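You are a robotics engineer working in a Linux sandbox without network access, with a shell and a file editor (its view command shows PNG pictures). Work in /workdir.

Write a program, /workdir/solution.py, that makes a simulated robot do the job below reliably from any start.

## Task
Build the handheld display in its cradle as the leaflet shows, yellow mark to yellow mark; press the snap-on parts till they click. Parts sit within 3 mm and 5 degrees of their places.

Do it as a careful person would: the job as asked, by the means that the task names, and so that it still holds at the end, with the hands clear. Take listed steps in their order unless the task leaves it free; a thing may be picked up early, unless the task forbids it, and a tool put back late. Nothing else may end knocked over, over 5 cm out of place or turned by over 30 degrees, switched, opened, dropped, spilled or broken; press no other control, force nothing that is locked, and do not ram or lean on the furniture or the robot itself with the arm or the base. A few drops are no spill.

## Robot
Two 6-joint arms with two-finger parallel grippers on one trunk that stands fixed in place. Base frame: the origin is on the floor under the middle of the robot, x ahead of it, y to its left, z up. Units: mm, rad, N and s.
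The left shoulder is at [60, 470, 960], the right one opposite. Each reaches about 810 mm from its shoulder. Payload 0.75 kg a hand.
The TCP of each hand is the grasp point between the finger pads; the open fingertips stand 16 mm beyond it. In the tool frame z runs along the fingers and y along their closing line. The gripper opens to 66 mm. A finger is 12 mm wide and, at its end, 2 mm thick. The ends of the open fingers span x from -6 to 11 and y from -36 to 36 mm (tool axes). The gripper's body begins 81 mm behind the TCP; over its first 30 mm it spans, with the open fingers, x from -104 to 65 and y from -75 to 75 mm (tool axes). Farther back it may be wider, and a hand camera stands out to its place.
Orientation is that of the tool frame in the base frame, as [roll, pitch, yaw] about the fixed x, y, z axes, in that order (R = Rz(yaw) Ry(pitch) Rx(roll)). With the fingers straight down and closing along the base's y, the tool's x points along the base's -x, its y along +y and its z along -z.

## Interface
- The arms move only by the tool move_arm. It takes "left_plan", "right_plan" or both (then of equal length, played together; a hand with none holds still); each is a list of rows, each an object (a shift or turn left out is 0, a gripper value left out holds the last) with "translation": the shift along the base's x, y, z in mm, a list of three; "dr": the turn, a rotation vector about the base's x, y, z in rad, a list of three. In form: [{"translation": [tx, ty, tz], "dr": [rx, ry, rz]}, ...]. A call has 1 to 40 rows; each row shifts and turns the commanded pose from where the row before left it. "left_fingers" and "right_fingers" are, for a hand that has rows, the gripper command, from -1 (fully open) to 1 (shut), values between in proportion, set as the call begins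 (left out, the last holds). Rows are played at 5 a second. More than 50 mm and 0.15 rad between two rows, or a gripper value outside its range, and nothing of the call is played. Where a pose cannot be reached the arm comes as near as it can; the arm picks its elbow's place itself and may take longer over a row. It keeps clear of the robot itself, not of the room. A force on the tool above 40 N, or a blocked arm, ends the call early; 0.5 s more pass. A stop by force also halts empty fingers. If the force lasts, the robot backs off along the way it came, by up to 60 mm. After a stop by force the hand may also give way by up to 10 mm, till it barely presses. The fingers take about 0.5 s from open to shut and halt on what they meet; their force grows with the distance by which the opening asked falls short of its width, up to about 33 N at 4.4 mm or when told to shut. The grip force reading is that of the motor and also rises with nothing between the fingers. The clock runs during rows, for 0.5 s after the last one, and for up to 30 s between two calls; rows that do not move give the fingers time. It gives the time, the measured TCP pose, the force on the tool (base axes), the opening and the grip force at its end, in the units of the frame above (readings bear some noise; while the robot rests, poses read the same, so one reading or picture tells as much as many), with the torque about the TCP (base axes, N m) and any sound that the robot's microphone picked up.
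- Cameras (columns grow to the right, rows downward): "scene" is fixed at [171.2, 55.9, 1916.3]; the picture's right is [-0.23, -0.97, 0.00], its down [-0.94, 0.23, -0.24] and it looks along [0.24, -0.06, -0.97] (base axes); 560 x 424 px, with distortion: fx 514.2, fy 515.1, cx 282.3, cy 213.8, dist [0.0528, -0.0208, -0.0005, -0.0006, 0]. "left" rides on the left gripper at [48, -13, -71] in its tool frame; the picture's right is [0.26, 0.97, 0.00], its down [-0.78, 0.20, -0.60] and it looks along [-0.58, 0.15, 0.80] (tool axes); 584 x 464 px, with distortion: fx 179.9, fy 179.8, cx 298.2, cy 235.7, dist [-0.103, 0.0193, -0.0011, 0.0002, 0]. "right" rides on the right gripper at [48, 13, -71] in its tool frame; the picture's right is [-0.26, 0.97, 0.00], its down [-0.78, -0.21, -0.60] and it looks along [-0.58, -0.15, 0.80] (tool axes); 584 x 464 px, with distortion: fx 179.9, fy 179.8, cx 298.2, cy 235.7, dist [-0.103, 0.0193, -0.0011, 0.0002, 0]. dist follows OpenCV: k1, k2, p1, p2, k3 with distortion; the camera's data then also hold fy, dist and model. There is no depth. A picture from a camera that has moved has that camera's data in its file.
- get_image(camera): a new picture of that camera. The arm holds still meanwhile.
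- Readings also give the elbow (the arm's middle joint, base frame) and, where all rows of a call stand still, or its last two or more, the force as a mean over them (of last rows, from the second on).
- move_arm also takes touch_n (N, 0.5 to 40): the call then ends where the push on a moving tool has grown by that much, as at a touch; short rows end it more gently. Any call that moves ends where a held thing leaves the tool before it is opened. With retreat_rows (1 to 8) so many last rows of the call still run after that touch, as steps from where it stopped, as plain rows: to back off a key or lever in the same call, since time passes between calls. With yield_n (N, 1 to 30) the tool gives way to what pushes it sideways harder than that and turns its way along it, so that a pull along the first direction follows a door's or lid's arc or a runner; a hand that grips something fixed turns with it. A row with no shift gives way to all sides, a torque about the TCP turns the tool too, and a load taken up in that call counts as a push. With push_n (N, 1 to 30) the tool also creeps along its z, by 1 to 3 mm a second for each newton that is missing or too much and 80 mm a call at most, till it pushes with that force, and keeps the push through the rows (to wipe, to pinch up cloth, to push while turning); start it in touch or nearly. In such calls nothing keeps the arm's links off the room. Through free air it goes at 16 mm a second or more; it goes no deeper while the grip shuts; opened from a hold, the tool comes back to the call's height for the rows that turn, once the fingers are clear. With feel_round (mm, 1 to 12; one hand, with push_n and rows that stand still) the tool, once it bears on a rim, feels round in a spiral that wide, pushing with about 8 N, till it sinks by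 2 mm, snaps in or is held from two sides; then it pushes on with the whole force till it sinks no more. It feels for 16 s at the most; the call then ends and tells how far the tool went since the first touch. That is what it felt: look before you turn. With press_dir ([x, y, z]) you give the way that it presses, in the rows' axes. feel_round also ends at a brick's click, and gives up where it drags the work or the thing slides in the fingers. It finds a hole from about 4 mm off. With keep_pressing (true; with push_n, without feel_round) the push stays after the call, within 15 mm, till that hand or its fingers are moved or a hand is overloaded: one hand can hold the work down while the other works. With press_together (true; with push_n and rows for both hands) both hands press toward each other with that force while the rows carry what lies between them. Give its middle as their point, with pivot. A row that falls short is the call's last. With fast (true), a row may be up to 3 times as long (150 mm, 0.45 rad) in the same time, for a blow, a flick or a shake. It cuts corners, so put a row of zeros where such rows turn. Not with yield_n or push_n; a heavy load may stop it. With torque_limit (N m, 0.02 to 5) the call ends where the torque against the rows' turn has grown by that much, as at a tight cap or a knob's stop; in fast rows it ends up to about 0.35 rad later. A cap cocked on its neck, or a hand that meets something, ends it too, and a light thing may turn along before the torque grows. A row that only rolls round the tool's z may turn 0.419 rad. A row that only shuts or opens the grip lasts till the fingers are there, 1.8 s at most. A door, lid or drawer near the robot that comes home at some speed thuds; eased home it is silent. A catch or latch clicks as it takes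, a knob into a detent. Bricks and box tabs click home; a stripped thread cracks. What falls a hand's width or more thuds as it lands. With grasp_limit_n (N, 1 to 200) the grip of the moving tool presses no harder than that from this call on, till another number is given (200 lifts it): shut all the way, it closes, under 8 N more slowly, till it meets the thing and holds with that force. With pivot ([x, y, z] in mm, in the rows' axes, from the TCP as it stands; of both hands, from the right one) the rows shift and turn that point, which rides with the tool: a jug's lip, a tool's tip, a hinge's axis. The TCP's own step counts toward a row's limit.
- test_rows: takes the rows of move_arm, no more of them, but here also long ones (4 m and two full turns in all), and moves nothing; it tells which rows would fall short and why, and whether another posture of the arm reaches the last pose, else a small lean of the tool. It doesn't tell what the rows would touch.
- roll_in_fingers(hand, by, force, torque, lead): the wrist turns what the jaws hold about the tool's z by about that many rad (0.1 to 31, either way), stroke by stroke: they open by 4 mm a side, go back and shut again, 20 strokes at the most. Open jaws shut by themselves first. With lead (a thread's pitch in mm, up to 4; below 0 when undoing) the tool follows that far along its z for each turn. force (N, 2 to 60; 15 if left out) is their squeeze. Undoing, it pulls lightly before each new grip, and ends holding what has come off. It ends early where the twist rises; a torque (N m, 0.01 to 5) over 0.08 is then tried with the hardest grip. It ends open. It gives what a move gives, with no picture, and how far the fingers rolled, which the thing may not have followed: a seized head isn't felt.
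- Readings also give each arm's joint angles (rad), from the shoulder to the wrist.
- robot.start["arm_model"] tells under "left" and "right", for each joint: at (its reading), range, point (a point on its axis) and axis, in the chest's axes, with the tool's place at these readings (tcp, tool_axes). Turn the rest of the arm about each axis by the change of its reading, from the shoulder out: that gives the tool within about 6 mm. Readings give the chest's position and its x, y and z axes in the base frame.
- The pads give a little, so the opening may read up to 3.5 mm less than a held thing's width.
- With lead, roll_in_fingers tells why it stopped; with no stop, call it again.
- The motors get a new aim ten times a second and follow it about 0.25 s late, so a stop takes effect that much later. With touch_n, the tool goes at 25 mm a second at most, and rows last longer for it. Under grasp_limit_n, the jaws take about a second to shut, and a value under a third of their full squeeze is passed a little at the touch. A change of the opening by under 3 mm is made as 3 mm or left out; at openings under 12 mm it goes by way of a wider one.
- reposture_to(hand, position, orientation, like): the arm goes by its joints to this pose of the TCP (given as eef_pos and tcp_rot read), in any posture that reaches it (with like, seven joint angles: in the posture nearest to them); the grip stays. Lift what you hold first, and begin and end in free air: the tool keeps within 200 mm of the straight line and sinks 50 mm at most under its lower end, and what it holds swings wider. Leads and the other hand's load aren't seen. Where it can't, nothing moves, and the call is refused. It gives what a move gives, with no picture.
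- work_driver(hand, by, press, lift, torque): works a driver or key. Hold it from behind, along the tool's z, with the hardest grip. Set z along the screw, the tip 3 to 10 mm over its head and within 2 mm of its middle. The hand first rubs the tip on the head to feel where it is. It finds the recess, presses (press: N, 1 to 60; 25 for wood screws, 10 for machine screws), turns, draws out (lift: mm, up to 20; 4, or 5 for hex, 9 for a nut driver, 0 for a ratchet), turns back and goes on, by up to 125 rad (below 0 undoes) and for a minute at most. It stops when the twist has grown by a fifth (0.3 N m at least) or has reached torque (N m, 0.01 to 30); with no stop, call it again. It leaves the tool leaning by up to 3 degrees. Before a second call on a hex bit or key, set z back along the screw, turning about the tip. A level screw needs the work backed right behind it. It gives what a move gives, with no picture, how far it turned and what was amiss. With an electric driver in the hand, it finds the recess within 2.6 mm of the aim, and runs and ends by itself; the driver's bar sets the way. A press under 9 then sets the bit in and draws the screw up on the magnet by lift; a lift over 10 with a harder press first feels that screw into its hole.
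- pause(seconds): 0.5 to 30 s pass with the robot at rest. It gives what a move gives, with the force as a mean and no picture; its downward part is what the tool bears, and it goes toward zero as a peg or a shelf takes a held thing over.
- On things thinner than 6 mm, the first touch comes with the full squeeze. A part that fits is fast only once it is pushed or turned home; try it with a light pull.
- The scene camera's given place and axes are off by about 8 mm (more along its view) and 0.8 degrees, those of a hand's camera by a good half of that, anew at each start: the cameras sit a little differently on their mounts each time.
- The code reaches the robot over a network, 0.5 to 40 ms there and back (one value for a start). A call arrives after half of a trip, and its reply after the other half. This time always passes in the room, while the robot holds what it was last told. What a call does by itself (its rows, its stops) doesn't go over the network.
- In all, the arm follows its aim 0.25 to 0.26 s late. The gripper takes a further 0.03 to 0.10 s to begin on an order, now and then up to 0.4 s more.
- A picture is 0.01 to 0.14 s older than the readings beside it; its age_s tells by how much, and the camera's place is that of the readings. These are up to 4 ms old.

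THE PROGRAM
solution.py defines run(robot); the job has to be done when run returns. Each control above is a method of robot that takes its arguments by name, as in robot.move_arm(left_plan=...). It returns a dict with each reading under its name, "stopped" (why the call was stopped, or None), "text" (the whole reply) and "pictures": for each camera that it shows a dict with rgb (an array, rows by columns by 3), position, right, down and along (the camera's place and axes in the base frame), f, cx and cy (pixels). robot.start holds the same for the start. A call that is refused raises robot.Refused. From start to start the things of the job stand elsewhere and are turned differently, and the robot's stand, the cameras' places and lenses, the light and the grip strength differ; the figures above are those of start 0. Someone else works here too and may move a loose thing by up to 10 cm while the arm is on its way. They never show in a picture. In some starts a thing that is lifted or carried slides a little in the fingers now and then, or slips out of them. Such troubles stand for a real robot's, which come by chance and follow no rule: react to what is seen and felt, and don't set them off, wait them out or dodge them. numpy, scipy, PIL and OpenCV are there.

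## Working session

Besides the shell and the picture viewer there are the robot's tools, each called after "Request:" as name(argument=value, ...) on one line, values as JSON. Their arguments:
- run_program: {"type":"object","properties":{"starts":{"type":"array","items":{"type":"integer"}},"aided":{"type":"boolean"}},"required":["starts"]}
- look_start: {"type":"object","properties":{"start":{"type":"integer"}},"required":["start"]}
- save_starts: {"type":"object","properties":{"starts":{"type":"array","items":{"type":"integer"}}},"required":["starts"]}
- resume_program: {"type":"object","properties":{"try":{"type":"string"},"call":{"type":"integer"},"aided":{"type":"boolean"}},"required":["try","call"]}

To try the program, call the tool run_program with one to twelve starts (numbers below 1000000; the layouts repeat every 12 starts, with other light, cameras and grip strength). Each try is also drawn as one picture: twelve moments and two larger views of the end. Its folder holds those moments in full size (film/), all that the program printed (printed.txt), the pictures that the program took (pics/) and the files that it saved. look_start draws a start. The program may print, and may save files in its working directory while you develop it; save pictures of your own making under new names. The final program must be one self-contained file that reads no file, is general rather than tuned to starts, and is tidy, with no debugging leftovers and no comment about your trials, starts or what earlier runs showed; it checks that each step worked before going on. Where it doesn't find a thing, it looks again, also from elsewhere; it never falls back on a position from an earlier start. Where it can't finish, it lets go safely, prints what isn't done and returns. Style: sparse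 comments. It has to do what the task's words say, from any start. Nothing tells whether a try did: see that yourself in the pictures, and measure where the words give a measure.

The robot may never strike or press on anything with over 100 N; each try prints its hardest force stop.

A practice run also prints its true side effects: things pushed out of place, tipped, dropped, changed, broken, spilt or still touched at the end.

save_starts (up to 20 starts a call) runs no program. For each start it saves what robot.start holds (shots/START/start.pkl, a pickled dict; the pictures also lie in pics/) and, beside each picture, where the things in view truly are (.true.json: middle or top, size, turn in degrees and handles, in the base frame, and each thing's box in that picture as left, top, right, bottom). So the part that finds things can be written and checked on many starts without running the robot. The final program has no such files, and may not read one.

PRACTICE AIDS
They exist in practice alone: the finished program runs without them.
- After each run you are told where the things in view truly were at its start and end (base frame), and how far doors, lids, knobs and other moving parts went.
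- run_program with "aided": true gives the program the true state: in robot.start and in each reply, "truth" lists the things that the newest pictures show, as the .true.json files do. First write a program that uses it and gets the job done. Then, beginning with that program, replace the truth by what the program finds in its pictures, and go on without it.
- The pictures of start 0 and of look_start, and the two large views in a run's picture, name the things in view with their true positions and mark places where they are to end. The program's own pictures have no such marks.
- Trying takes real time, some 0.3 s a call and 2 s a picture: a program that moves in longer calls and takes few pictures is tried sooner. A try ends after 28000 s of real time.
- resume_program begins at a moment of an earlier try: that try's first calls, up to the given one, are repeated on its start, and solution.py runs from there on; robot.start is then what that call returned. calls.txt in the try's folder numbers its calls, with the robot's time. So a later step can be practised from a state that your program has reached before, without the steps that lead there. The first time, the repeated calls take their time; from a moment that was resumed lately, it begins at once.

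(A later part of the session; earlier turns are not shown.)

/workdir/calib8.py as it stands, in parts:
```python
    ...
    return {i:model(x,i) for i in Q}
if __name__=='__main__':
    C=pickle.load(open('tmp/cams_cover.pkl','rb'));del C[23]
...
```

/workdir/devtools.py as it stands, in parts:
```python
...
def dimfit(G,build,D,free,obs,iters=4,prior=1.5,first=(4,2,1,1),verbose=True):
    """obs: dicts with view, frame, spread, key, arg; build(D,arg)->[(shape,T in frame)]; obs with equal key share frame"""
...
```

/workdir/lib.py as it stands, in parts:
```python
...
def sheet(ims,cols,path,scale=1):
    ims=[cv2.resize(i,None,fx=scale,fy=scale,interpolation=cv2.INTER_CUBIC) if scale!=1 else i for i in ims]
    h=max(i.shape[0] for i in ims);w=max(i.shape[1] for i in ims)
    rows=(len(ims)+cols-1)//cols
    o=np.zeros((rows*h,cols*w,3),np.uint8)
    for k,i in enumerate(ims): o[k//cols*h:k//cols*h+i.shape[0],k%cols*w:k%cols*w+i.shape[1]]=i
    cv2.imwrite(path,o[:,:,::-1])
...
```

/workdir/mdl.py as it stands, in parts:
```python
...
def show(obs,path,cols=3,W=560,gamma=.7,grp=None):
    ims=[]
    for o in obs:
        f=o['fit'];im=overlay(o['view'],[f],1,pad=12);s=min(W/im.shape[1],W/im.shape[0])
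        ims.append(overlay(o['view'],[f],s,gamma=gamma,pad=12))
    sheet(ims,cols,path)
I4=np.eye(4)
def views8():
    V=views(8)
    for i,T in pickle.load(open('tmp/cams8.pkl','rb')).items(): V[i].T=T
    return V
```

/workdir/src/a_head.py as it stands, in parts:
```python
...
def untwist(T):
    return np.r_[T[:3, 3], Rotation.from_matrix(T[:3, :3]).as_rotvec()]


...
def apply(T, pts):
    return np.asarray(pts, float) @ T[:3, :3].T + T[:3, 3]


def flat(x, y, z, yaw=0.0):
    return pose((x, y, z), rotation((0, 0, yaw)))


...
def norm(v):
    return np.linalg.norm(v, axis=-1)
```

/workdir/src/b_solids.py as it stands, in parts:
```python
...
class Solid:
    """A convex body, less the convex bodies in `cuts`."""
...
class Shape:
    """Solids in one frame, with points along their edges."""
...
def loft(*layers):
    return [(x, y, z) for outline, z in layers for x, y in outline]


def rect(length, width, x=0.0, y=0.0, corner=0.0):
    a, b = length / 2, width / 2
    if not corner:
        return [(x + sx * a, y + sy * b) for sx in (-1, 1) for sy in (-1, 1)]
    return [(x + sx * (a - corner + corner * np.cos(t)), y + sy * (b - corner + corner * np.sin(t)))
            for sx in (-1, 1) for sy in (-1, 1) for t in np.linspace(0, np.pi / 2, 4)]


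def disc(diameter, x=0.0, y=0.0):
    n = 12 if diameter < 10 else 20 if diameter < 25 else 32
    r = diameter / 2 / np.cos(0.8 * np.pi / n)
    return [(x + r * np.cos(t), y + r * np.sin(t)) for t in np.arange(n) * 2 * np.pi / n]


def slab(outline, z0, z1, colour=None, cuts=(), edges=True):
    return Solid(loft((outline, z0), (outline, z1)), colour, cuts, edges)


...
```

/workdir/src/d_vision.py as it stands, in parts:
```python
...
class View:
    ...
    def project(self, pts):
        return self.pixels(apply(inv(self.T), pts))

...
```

View /workdir/tmp/a.png

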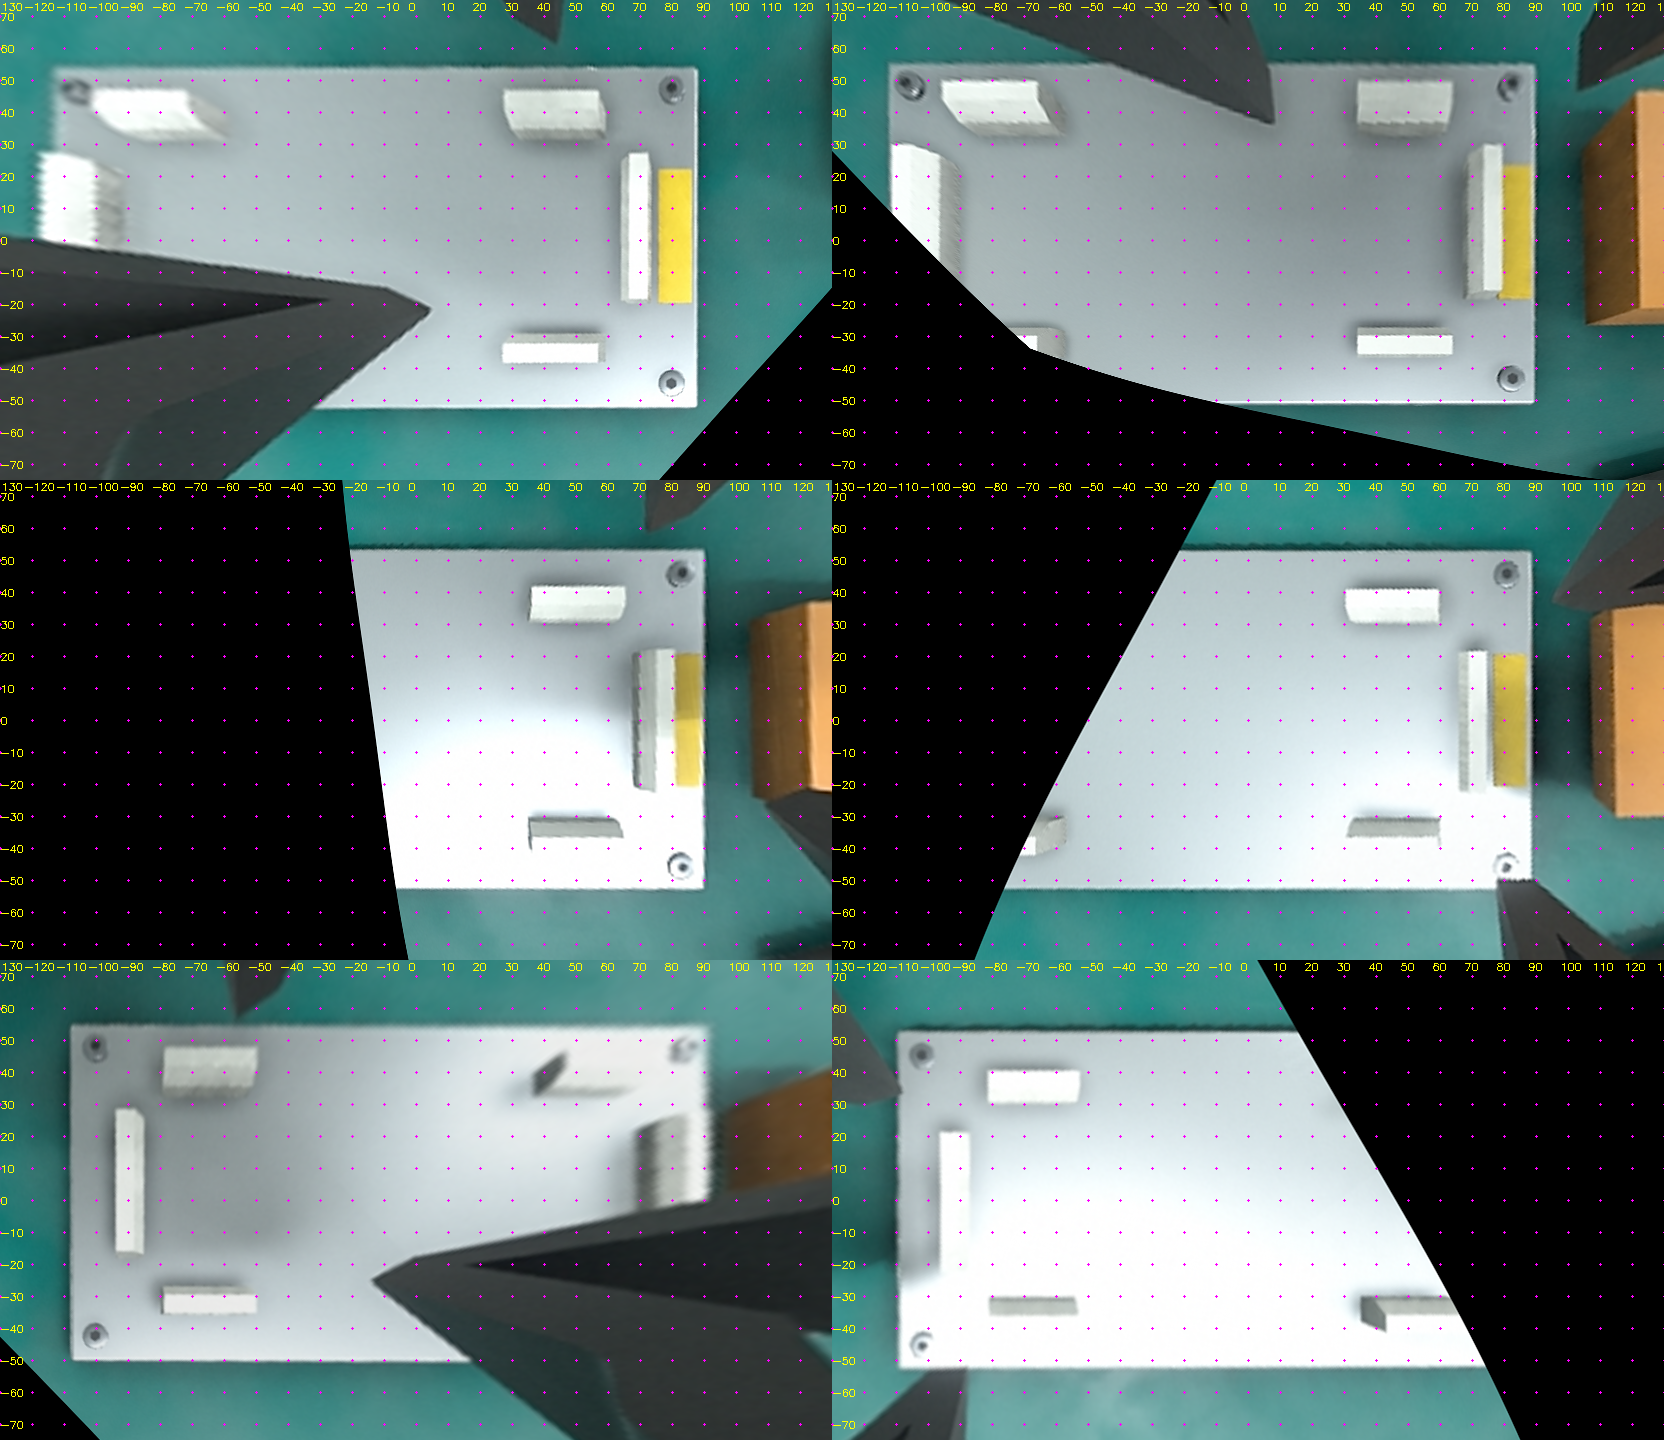

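View /workdir/tmp/b.png

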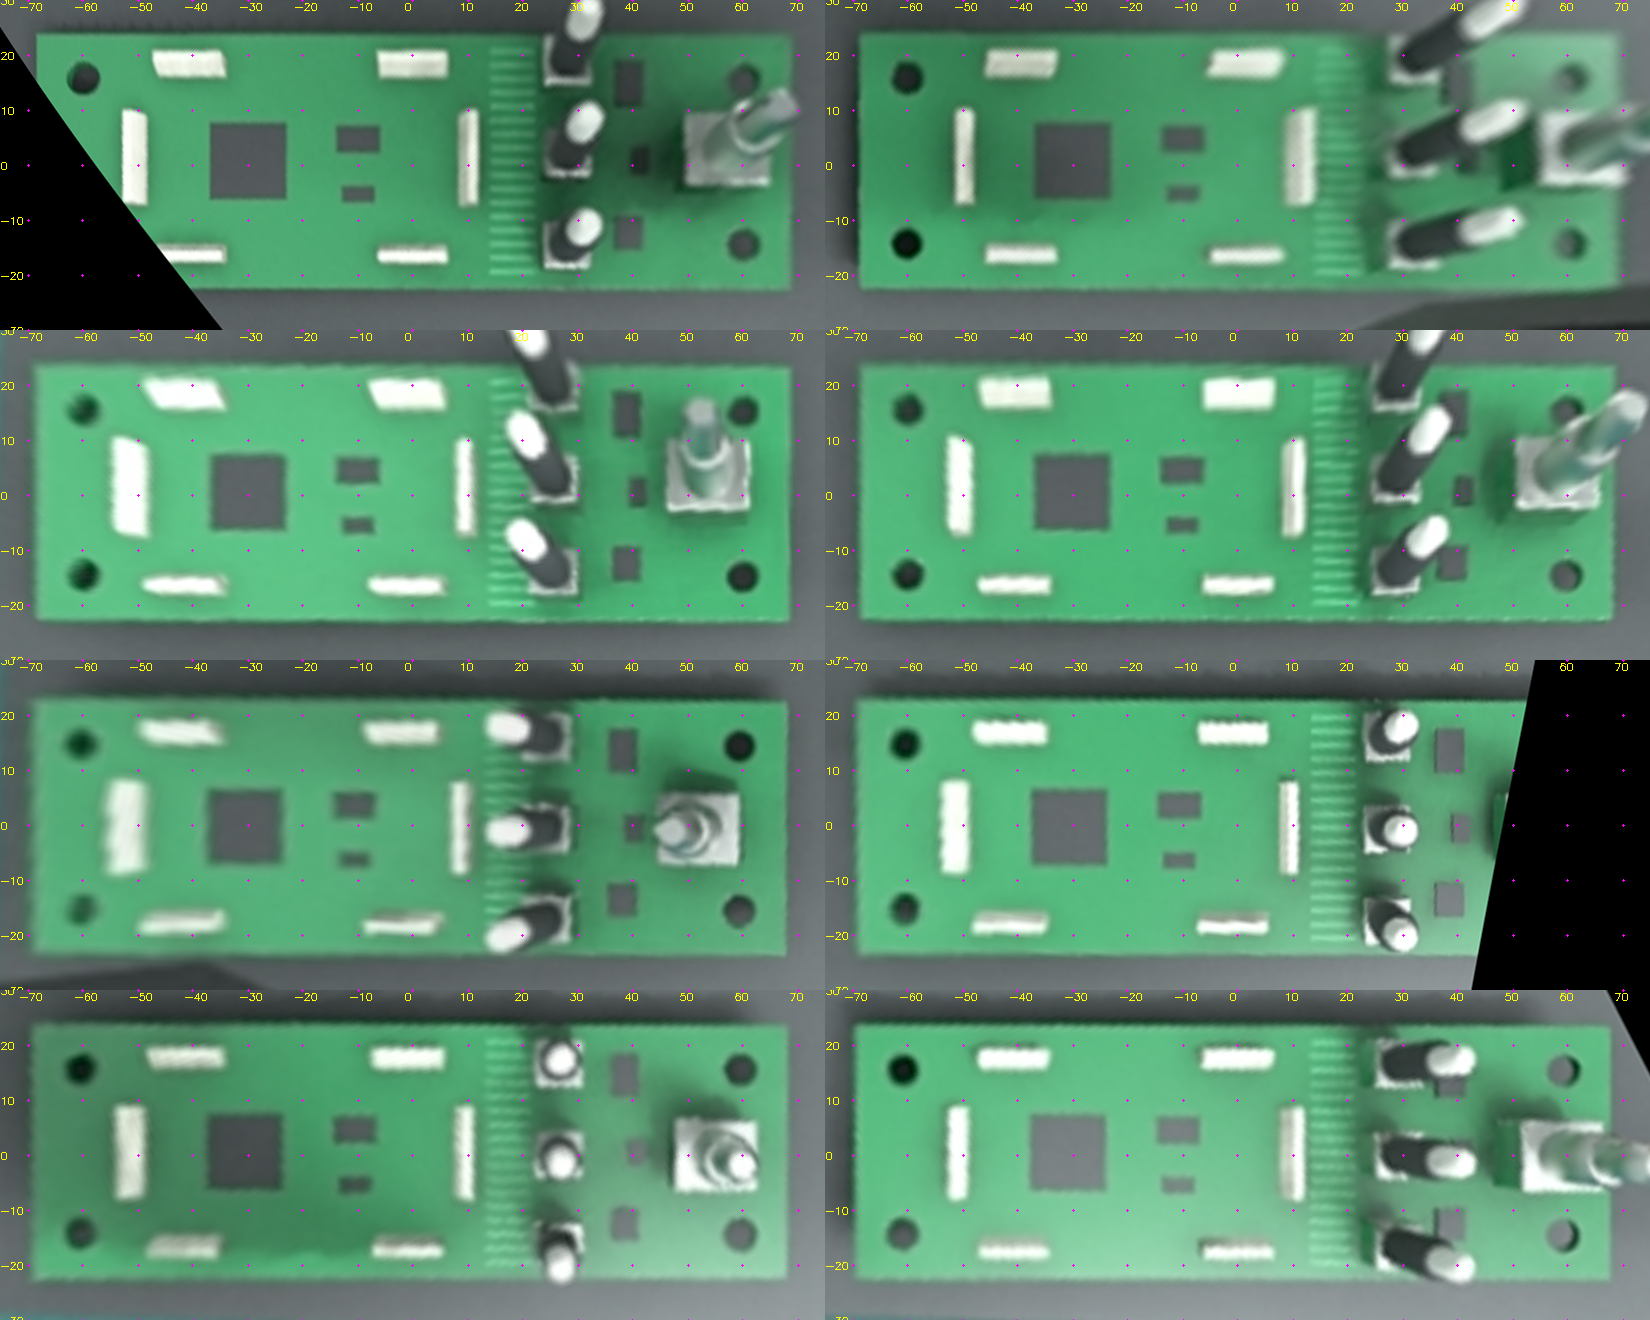

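```bash
cd /workdir && cat > r1.py <<'E'
from mdl import *
V=views8()
def zoom(i,T,r=50,W=420,z=0,gamma=1):
    v=V[i];c=apply(T,[0,0,z]);d=norm(c-v.T[:3,3]);a=(c-v.T[:3,3])/d
    x=np.cross(a,[0,0,1.]);x/=norm(x);y=np.cross(a,x)
    g=np.linspace(-r,r,W);X,Y=np.meshgrid(g,g);P=c+X[...,None]*x+Y[...,None]*y
    im=cv2.remap(v.rgb,v.project(P).astype(np.float32),None,cv2.INTER_CUBIC).clip(0,255)
    im=(255*(im/255)**gamma).astype(np.uint8);cv2.putText(im,str(i),(4,14),0,.5,(255,255,0));return im
if __name__=='__main__':
    F=flat(479,196,757,-88*DEG);B=flat(646,296,753,-88*DEG)
    sheet([zoom(i,F,45,z=6,gamma=1.8) for i in (35,36,39,40,41,46,47,50)]+[zoom(i,B,50,z=2) for i in (35,36,37,43,44,45,52,39)],4,'tmp/a.png')
    S=flat(518,-354,745);A=flat(383,-391,745,-115*DEG)
    ims=[zoom(i,S,22,gamma=.6) for i in (4,11,18,25)]+[zoom(i,A,36) for i in (5,12,19,26)]
    ims+=[zoom(i,flat(637,-356,750),55,gamma=.7) for i in (6,13,20,27)]+[zoom(i,flat(564,201,758),45,gamma=.5) for i in (36,42,47,51)]
    sheet(ims,4,'tmp/b.png')
E
python3 r1.py
```

```text
(no output)
```

View /workdir/tmp/a.png

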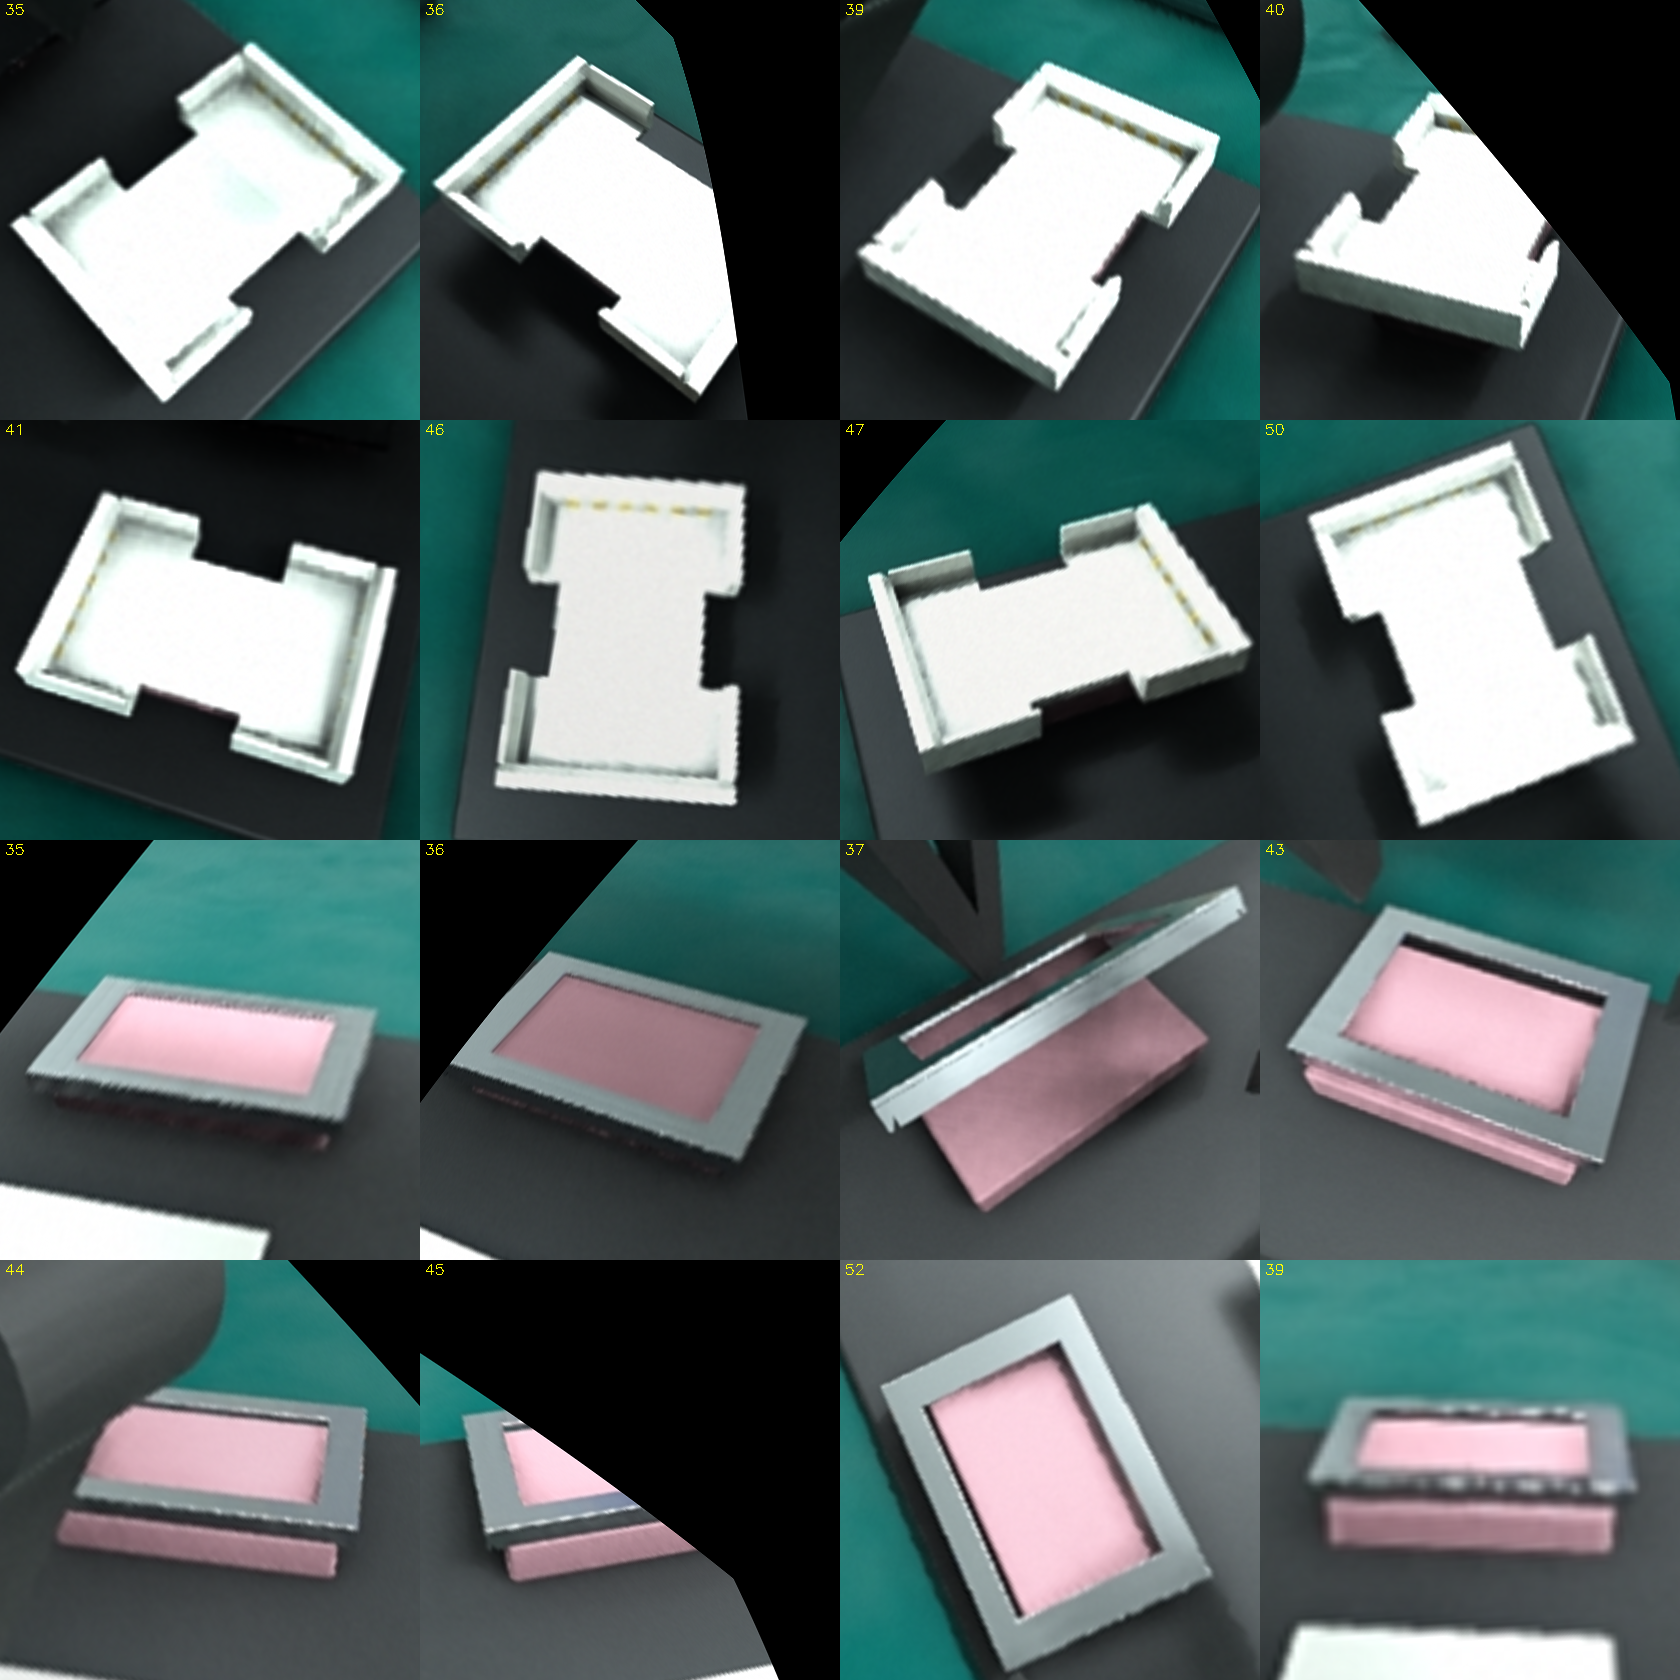

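View /workdir/tmp/b.png

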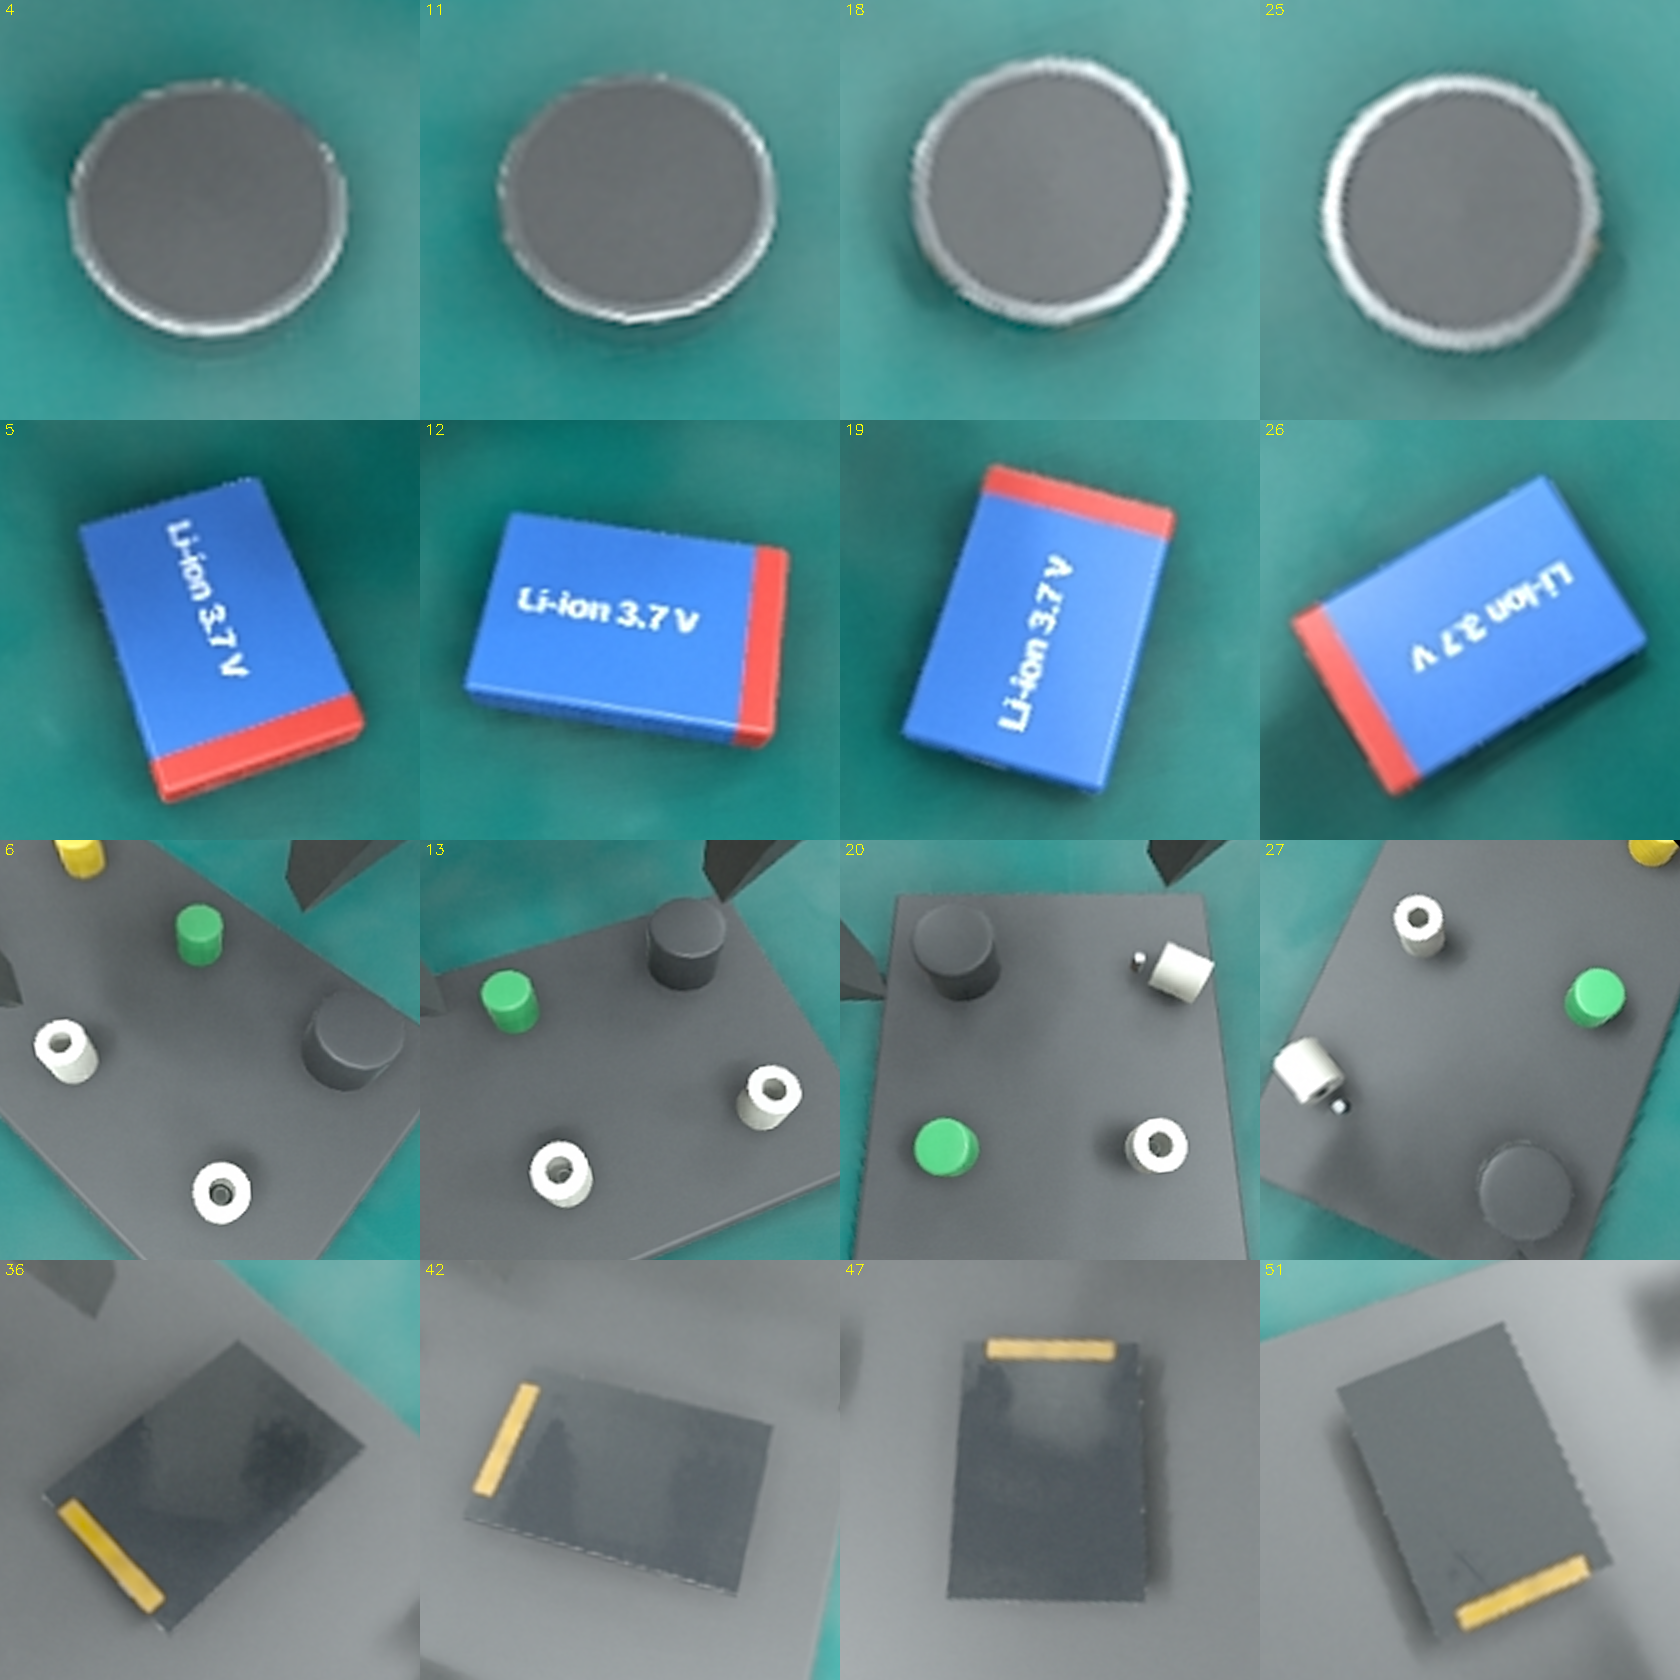

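```bash
cd /workdir && cat > m_rest.py <<'E'
from mdl import *
V=views8()
WH=(245,245,240)
def roof(l,w,x,y,z0,z1,z2,c,along):
    return Solid(loft((rect(l,w,x,y) if along=='x' else rect(w,l,x,y),z0),(rect(l,w,x,y) if along=='x' else rect(w,l,x,y),z1),(rect(l,.2,x,y) if along=='x' else rect(.2,l,x,y),z2)),c)
def cradle(D,arg=None):
    H=D['H']
    s=[slab(rect(D['L'],D['W']),0,H,(180,190,195)),slab(rect(D['yw'],D['yl'],D['yx']),H,H+.2,(235,200,45))]
    s+=[roof(D['el'],D['t'],k*D['ex'],0,H,D['h1'],D['h2'],WH,'y') for k in(-1,1)]
    s+=[roof(D['sl'],D['t'],k*D['sx'],j*D['sy'],H,D['h1'],D['h2'],WH,'x') for k in(-1,1) for j in(-1,1)]
    s+=[slab(disc(D['sd'],k*D['cx'],j*D['cy']),H,H+.3,(110,115,120)) for k in(-1,1) for j in(-1,1)]
    return [(Shape(s),I4)]
def board(D,arg=None):
    H=D['H']
    s=[slab(rect(D['L'],D['W']),0,H,(50,160,90),cuts=[slab(disc(D['hd'],k*D['hx'],j*D['hy']),-1,5) for k in(-1,1) for j in(-1,1)])]
    s+=[roof(D['el'],D['t'],x,0,H,D['h1'],D['h2'],WH,'y') for x in(D['e1'],D['e2'])]
    s+=[roof(D['sl'],D['t'],x,j*D['sy'],H,D['h1'],D['h2'],WH,'x') for x in(D['s1'],D['s2']) for j in(-1,1)]
    s+=[slab(rect(D['cw'],D['cw'],D['cx']),H,H+.1,(75,75,80))]
    for j in(-1,0,1):
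        y=j*D['ky'];s+=[slab(rect(D['kb'],D['kb'],D['kx'],y),H,D['kh'],(190,195,195)),slab(disc(D['kd'],D['kx'],y),D['kh'],D['k1'],(45,45,48)),slab(disc(D['ke'],D['kx'],y),D['k1'],D['k2'],WH)]
    s+=[slab(rect(D['nl'],D['nw'],D['nx']),H,D['nh'],(180,185,185)),slab(disc(D['nd'],D['nx']),D['nh'],D['n1'],(110,140,130)),slab(disc(D['ne'],D['nx']),D['n1'],D['n2'],(150,160,160))]
    return [(Shape(s),I4)]
def frame(D,arg=None):
    body=slab(rect(D['L'],D['W']),D['z0'],D['H'],WH,cuts=[slab(rect(D['il'],D['iw']),D['fl'],20)]+[slab(rect(D['nl'],20,0,j*(10+D['ny'])),-1,20) for j in(-1,1)])
    return [(Shape([body]),I4)]
def bezel(D,arg=None):
    return [(Shape([slab(rect(D['L'],D['W']),D['z0'],D['H'],(135,150,155),cuts=[slab(rect(D['wl'],D['ww']),-1,9),slab(rect(70,48),-1,D['H']-D['t'])])]),I4)]
def screen(D,arg=None):
    return [(Shape([slab(rect(58,40),0,2,(25,28,32)),slab(rect(D['fw'],D['fl'],D['fx']),2,2.2,(215,160,50))]),I4)]
def battery(D,arg=None):
    return [(Shape([slab(rect(D['L']-D['r'],D['W'],-D['r']/2),0,D['H'],(60,120,230)),slab(rect(D['r'],D['W'],D['L']/2-D['r']/2),0,D['H'],(235,75,70))]),I4)]
def speaker(D,arg=None):
    return [(Shape([slab(disc(D['d']),D['z0'],10,(170,180,185)),slab(disc(D['i']),10,10.1,(60,62,66))]),I4)]
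def spacer(D,arg=None):
    return [(Shape([slab(disc(D['d']),0,D['H'],WH,cuts=[slab(disc(D['i']),-1,20,(120,120,120))])],1.5),I4)]
def cap(D,arg=None):
    return [(Shape([slab(disc(D['d']),0,D['H'],arg)],1.5),I4)]
MAT=[(Shape([slab(rect(500,500),0,5,(70,70,74))]),flat(550,290,740))]
TRAY=[(Shape([slab(rect(300,90),0,6,(65,65,70))]),flat(637,-304,740,-90*DEG))]
def go(name,build,D,T,idx,others=(),fix=(),arg=None,sp=(2,2,1,.003,.003,.02),it=8,share=False):
    print('---',name)
    obs=[dict(view=V[i],frame=T.copy(),spread=np.array(sp),others=others,arg=arg) for i in idx]
    D=dimfit(G,build,D,[k for k in D if k not in fix],obs,it,prior=2,first=(2,1,1))
    print('pose',np.median([untwist(inv(T)@o['frame'])*[1,1,1,57,57,57] for o in obs],0),np.std([untwist(inv(T)@o['frame'])*[1,1,1,57,57,57] for o in obs],0))
    show(obs,'tmp/%s.png'%name,4,420);return D
A=sys.argv[1:]
if 'cradle' in A: go('cradle',cradle,dict(L=196,W=104,H=8,yw=10,yl=40,yx=90,el=44,t=7,ex=80,h1=12,h2=17,sl=28,sx=57,sy=33.5,sd=8,cx=91,cy=45),flat(500.5,-10,740,-90*DEG),(3,10,17,24,38,53,7,15))
if 'board' in A: go('board',board,dict(L=137,W=46,H=1.6,hd=5.8,hx=60,hy=15,el=17,t=2.5,e1=-50,e2=10,h1=3,h2=5,sl=12,s1=-40.5,s2=0,sy=17.3,cw=14,cx=-30,ky=16,kx=27,kb=8,kh=5,kd=6.5,k1=19,ke=5,k2=27,nl=14,nw=12,nx=54,nh=9,nd=8,n1=19,ne=6,n2=29),flat(474,340,757,-86*DEG),(33,34,39,40,41,44,45,48,49),MAT)
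if 'frame' in A: go('frame',frame,dict(L=68,W=46,z0=3,H=12,il=60,iw=41.5,fl=5,nl=22,ny=16),flat(479,196,757,-88*DEG),(35,36,39,40,41,46,47,50),MAT)
if 'bezel' in A:
    ped=[(Shape([slab(rect(60,38),0,12,(240,170,190))]),flat(646,296,745,-88*DEG))]
    go('bezel',bezel,dict(L=72,W=50,z0=0,H=5,wl=54,ww=35,t=1),flat(646,296,753,-88*DEG),(43,44,45,52,39,35,36),MAT+ped,sp=(4,4,1,.003,.003,.04))
if 'screen' in A: go('screen',screen,dict(fw=4.5,fl=28,fx=-26.7),flat(564,201,757,-85*DEG),(36,42,47,51,44,50),MAT)
if 'battery' in A: go('battery',battery,dict(L=50,W=34,H=10,r=6),flat(383,-391,740,-115*DEG),(5,12,19,26,7))
if 'speaker' in A: go('speaker',speaker,dict(d=28,i=24,z0=9),flat(518,-354,740),(4,11,18,25,0),fix=['z0'])
if 'spacer' in A: go('spacer',spacer,dict(d=12,i=5.8,H=13),flat(612,-330,746),(6,13,20,27),TRAY)
if 'cap' in A: go('cap',cap,dict(d=13,H=12),flat(662,-330,746),(6,13,20,27),TRAY,arg=(60,190,100))
if 'knob' in A: go('knob',cap,dict(d=21,H=15),flat(662,-382,746),(6,13,20,27),TRAY,arg=(35,37,42))
E
python3 m_rest.py cradle board frame bezel screen battery speaker spacer cap knob
```

```text
--- cradle
scores 0.43 0.42 0.49 0.53 0.59 0.59 0.45 0.32
scores 0.59 0.51 0.54 0.62 0.66 0.61 0.52 0.53
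L=196.38(0.77), W=103.45(0.41), H=8.59(0.43), yw=10.25(0.18), yl=40.35(0.37), yx=91.23(0.37), el=43.54(0.78), t=7.04(0.29), ex=79.64(0.34), h1=13.75(0.89), h2=18.84(0.46), sl=26.74(0.38), sx=57.11(0.28), sy=33.15(0.16), sd=8.34(0.17), cx=90.52(0.37), cy=44.33(0.21)
pose [-0.08 -0.07  0.13  0.01  0.   -0.04] [0.51 0.47 0.88 0.13 0.09 0.08]
--- board
scores 0.63 0.67 0.64 0.63 0.60 0.69 0.69 0.73 0.67
scores 0.74 0.76 0.76 0.75 0.71 0.76 0.77 0.78 0.74
L=137.34(0.47), W=46.37(0.19), H=1.41(0.32), hd=5.56(0.40), hx=60.10(0.33), hy=15.03(0.29), el=16.19(0.32), t=2.71(0.20), e1=-50.28(0.22), e2=10.41(0.15), h1=3.90(0.48), h2=6.25(0.33), sl=12.10(0.26), s1=-39.94(0.25), s2=0.10(0.20), sy=17.48(0.08), cw=13.91(0.16), cx=-30.03(0.18), ky=16.01(0.08), kx=27.05(0.14), kb=8.05(0.16), kh=7.47(0.37), kd=6.61(0.11), k1=19.74(0.32), ke=4.54(0.12), k2=24.36(0.37), nl=14.02(0.33), nw=12.11(0.28), nx=54.08(0.22), nh=9.27(0.40), nd=8.51(0.28), n1=19.19(0.49), ne=4.34(0.28), n2=28.57(0.43)
pose [-0.18  0.53  0.    0.08 -0.01 -0.11] [0.46 0.42 0.26 0.03 0.04 0.06]
--- frame
scores 0.67 0.77 0.71 0.73 0.62 0.58 0.75 0.52
scores 0.80 0.83 0.74 0.76 0.77 0.72 0.79 0.68
L=68.34(0.45), W=46.43(0.32), z0=3.17(0.80), H=11.60(0.73), il=57.69(0.63), iw=39.06(0.66), fl=5.48(0.83), nl=21.31(0.75), ny=16.29(0.40)
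pose [ 0.49  0.24 -0.14  0.12 -0.09 -0.16] [0.42 0.36 0.31 0.2  0.21 0.06]
--- bezel
scores 0.52 0.51 0.72 0.88 0.41 0.72 0.83
scores 0.52 0.51 0.75 0.84 0.59 0.73 0.85
L=72.99(0.59), W=51.33(0.46), z0=-0.02(0.96), H=4.69(0.89), wl=54.08(1.37), ww=35.06(1.96), t=1.00(2.00)
pose [-0.68  1.51  0.24 -0.   -0.02 -0.3 ] [0.58 6.21 0.97 0.21 0.1  0.15]
--- screen
scores 0.82 0.70 0.78 0.76 0.71 0.71
scores 0.86 0.75 0.79 0.79 0.80 0.72
fw=4.18(0.11), fl=28.39(0.37), fx=-26.91(0.10)
pose [-0.96  0.26 -0.71  0.03 -0.01 -0.17] [0.46 0.58 0.34 0.24 0.18 0.19]
--- battery
scores 0.79 0.78 0.74 0.78 0.76
scores 0.78 0.71 0.78 0.79 0.73
L=49.50(0.38), W=33.36(0.27), H=9.53(0.57), r=5.58(0.18)
pose [ 0.42  0.78  0.06 -0.03 -0.03 -0.36] [0.14 0.2  0.27 0.1  0.15 0.11]
--- speaker
scores 0.51 0.53 0.74 0.80 0.57
scores 0.71 0.70 0.86 0.88 0.74
d=27.59(0.19), i=25.05(0.16)
pose [-0.99 -0.83  0.35  0.    0.   -0.  ] [0.67 0.87 1.24 0.07 0.16 0.  ]
--- spacer
scores 0.87 0.91 0.87 0.86
scores 0.89 0.91 0.88 0.88
d=12.15(0.21), i=5.50(0.54), H=12.57(0.79)
pose [-0.11 -0.65 -0.18  0.03  0.09 -0.04] [0.21 0.19 0.5  0.06 0.05 0.08]
--- cap
scores 0.78 0.78 0.80 0.76
scores 0.75 0.79 0.77 0.77
d=12.74(0.27), H=11.23(0.92)
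pose [-0.43 -0.67 -0.17  0.03  0.03  0.  ] [0.24 0.2  0.19 0.07 0.03 0.02]
--- knob
scores 0.31 0.56 0.47 0.34
scores 0.47 0.52 0.51 0.36
d=21.17(0.40), H=16.09(0.66)
pose [-0.43 -0.24  0.35  0.04 -0.03  0.04] [1.83 0.59 0.79 0.04 0.08 0.12]
```

```bash
cd /workdir && python3 -c "
from lib import *
ims=[cv2.imread('tmp/%s.png'%n)[:,:,::-1] for n in ('cradle','board','frame','bezel')]
sheet([ims[0][:420],ims[1][:420],ims[2][:420],ims[3][:420]],1,'tmp/a.png')
"; cat exp3.py plot3.py
```

```text
def Rm(rpy): return Rot.from_euler('xyz',rpy).as_matrix()
DOWN=np.diag([-1.,1,-1])
def toolR(az,tilt):
    return Rot.from_euler('z',az+180,degrees=True).as_matrix()@Rot.from_euler('y',tilt,degrees=True).as_matrix()@DOWN
def run(robot):
    robot=Log(robot)
    h='right'
    k=Kin(robot.start,h)
    robot.move_arm(left_plan=[{'translation':[0,30,0]}]*8)
    p=np.array([490,-50,850.]);R=toolR(90,25)
    r=robot.reposture_to(hand=h,position=p.tolist(),orientation=Rot.from_matrix(R).as_euler('xyz').tolist())
    print(r['text'])
    print(robot.test_rows(right_plan=[{'translation':[0,300,0]}]))
    q=k.ik(p,R,np.array(r['right_joint angles'])[IDX])
    def step(dq,tag):
        p0,R0=k.fk(q); q[:]+=dq; p1,R1=k.fk(q)
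        robot.tag=(tag,q.copy())
        return robot.move_arm(right_plan=[{'translation':(p1-p0).tolist(),'dr':Rot.from_matrix(R1@R0.T).as_rotvec().tolist()}])
    for i in range(4): step(np.zeros(6),-1)
    for j in range(6):
        e=np.eye(6)[j]*0.005
        for sg,n in ((1,10),(-1,20),(1,20),(-1,10)):
            for i in range(n): step(e*sg,j)
from lib import *; from kin import *
import sys
L=loadlog(int(sys.argv[1])); st=L[0][4]; k=Kin(st,'right')
J=[];QC=[];QM=[]
for n,name,tag,a,r in L[1:]:
    if not isinstance(tag,tuple): continue
    q=np.array(r['right_joint angles'])[IDX]
    J.append(tag[0]);QC.append(tag[1]);QM.append(k.ik(np.array(r['right_eef_pos']),Rm(r['right_tcp_rot']),q))
J=np.array(J);QC=np.array(QC);QM=np.array(QM)
plot([[(QC[:,j]-QC[0,j])*1000,(QM[:,j]-QC[0,j])*1000] for j in range(6)],'tmp/a.png')
E=np.array([k.fk(m)[0]-k.fk(c)[0] for m,c in zip(QM,QC)])
W=np.array([np.degrees(Rot.from_matrix(k.fk(m)[1]@k.fk(c)[1].T).as_rotvec()) for m,c in zip(QM,QC)])
F=np.array([r['right_contact_force'] for n,name,tag,a,r in L[1:] if isinstance(tag,tuple)])
plot([[E[:,0]],[E[:,1]],[E[:,2]],list(W.T),list(F.T)],'tmp/a.png')
np.set_printoptions(precision=1,suppress=True,linewidth=200)
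print((QM-QC)[:12]*1000); print((QM-QC)[250:275]*1000)
```

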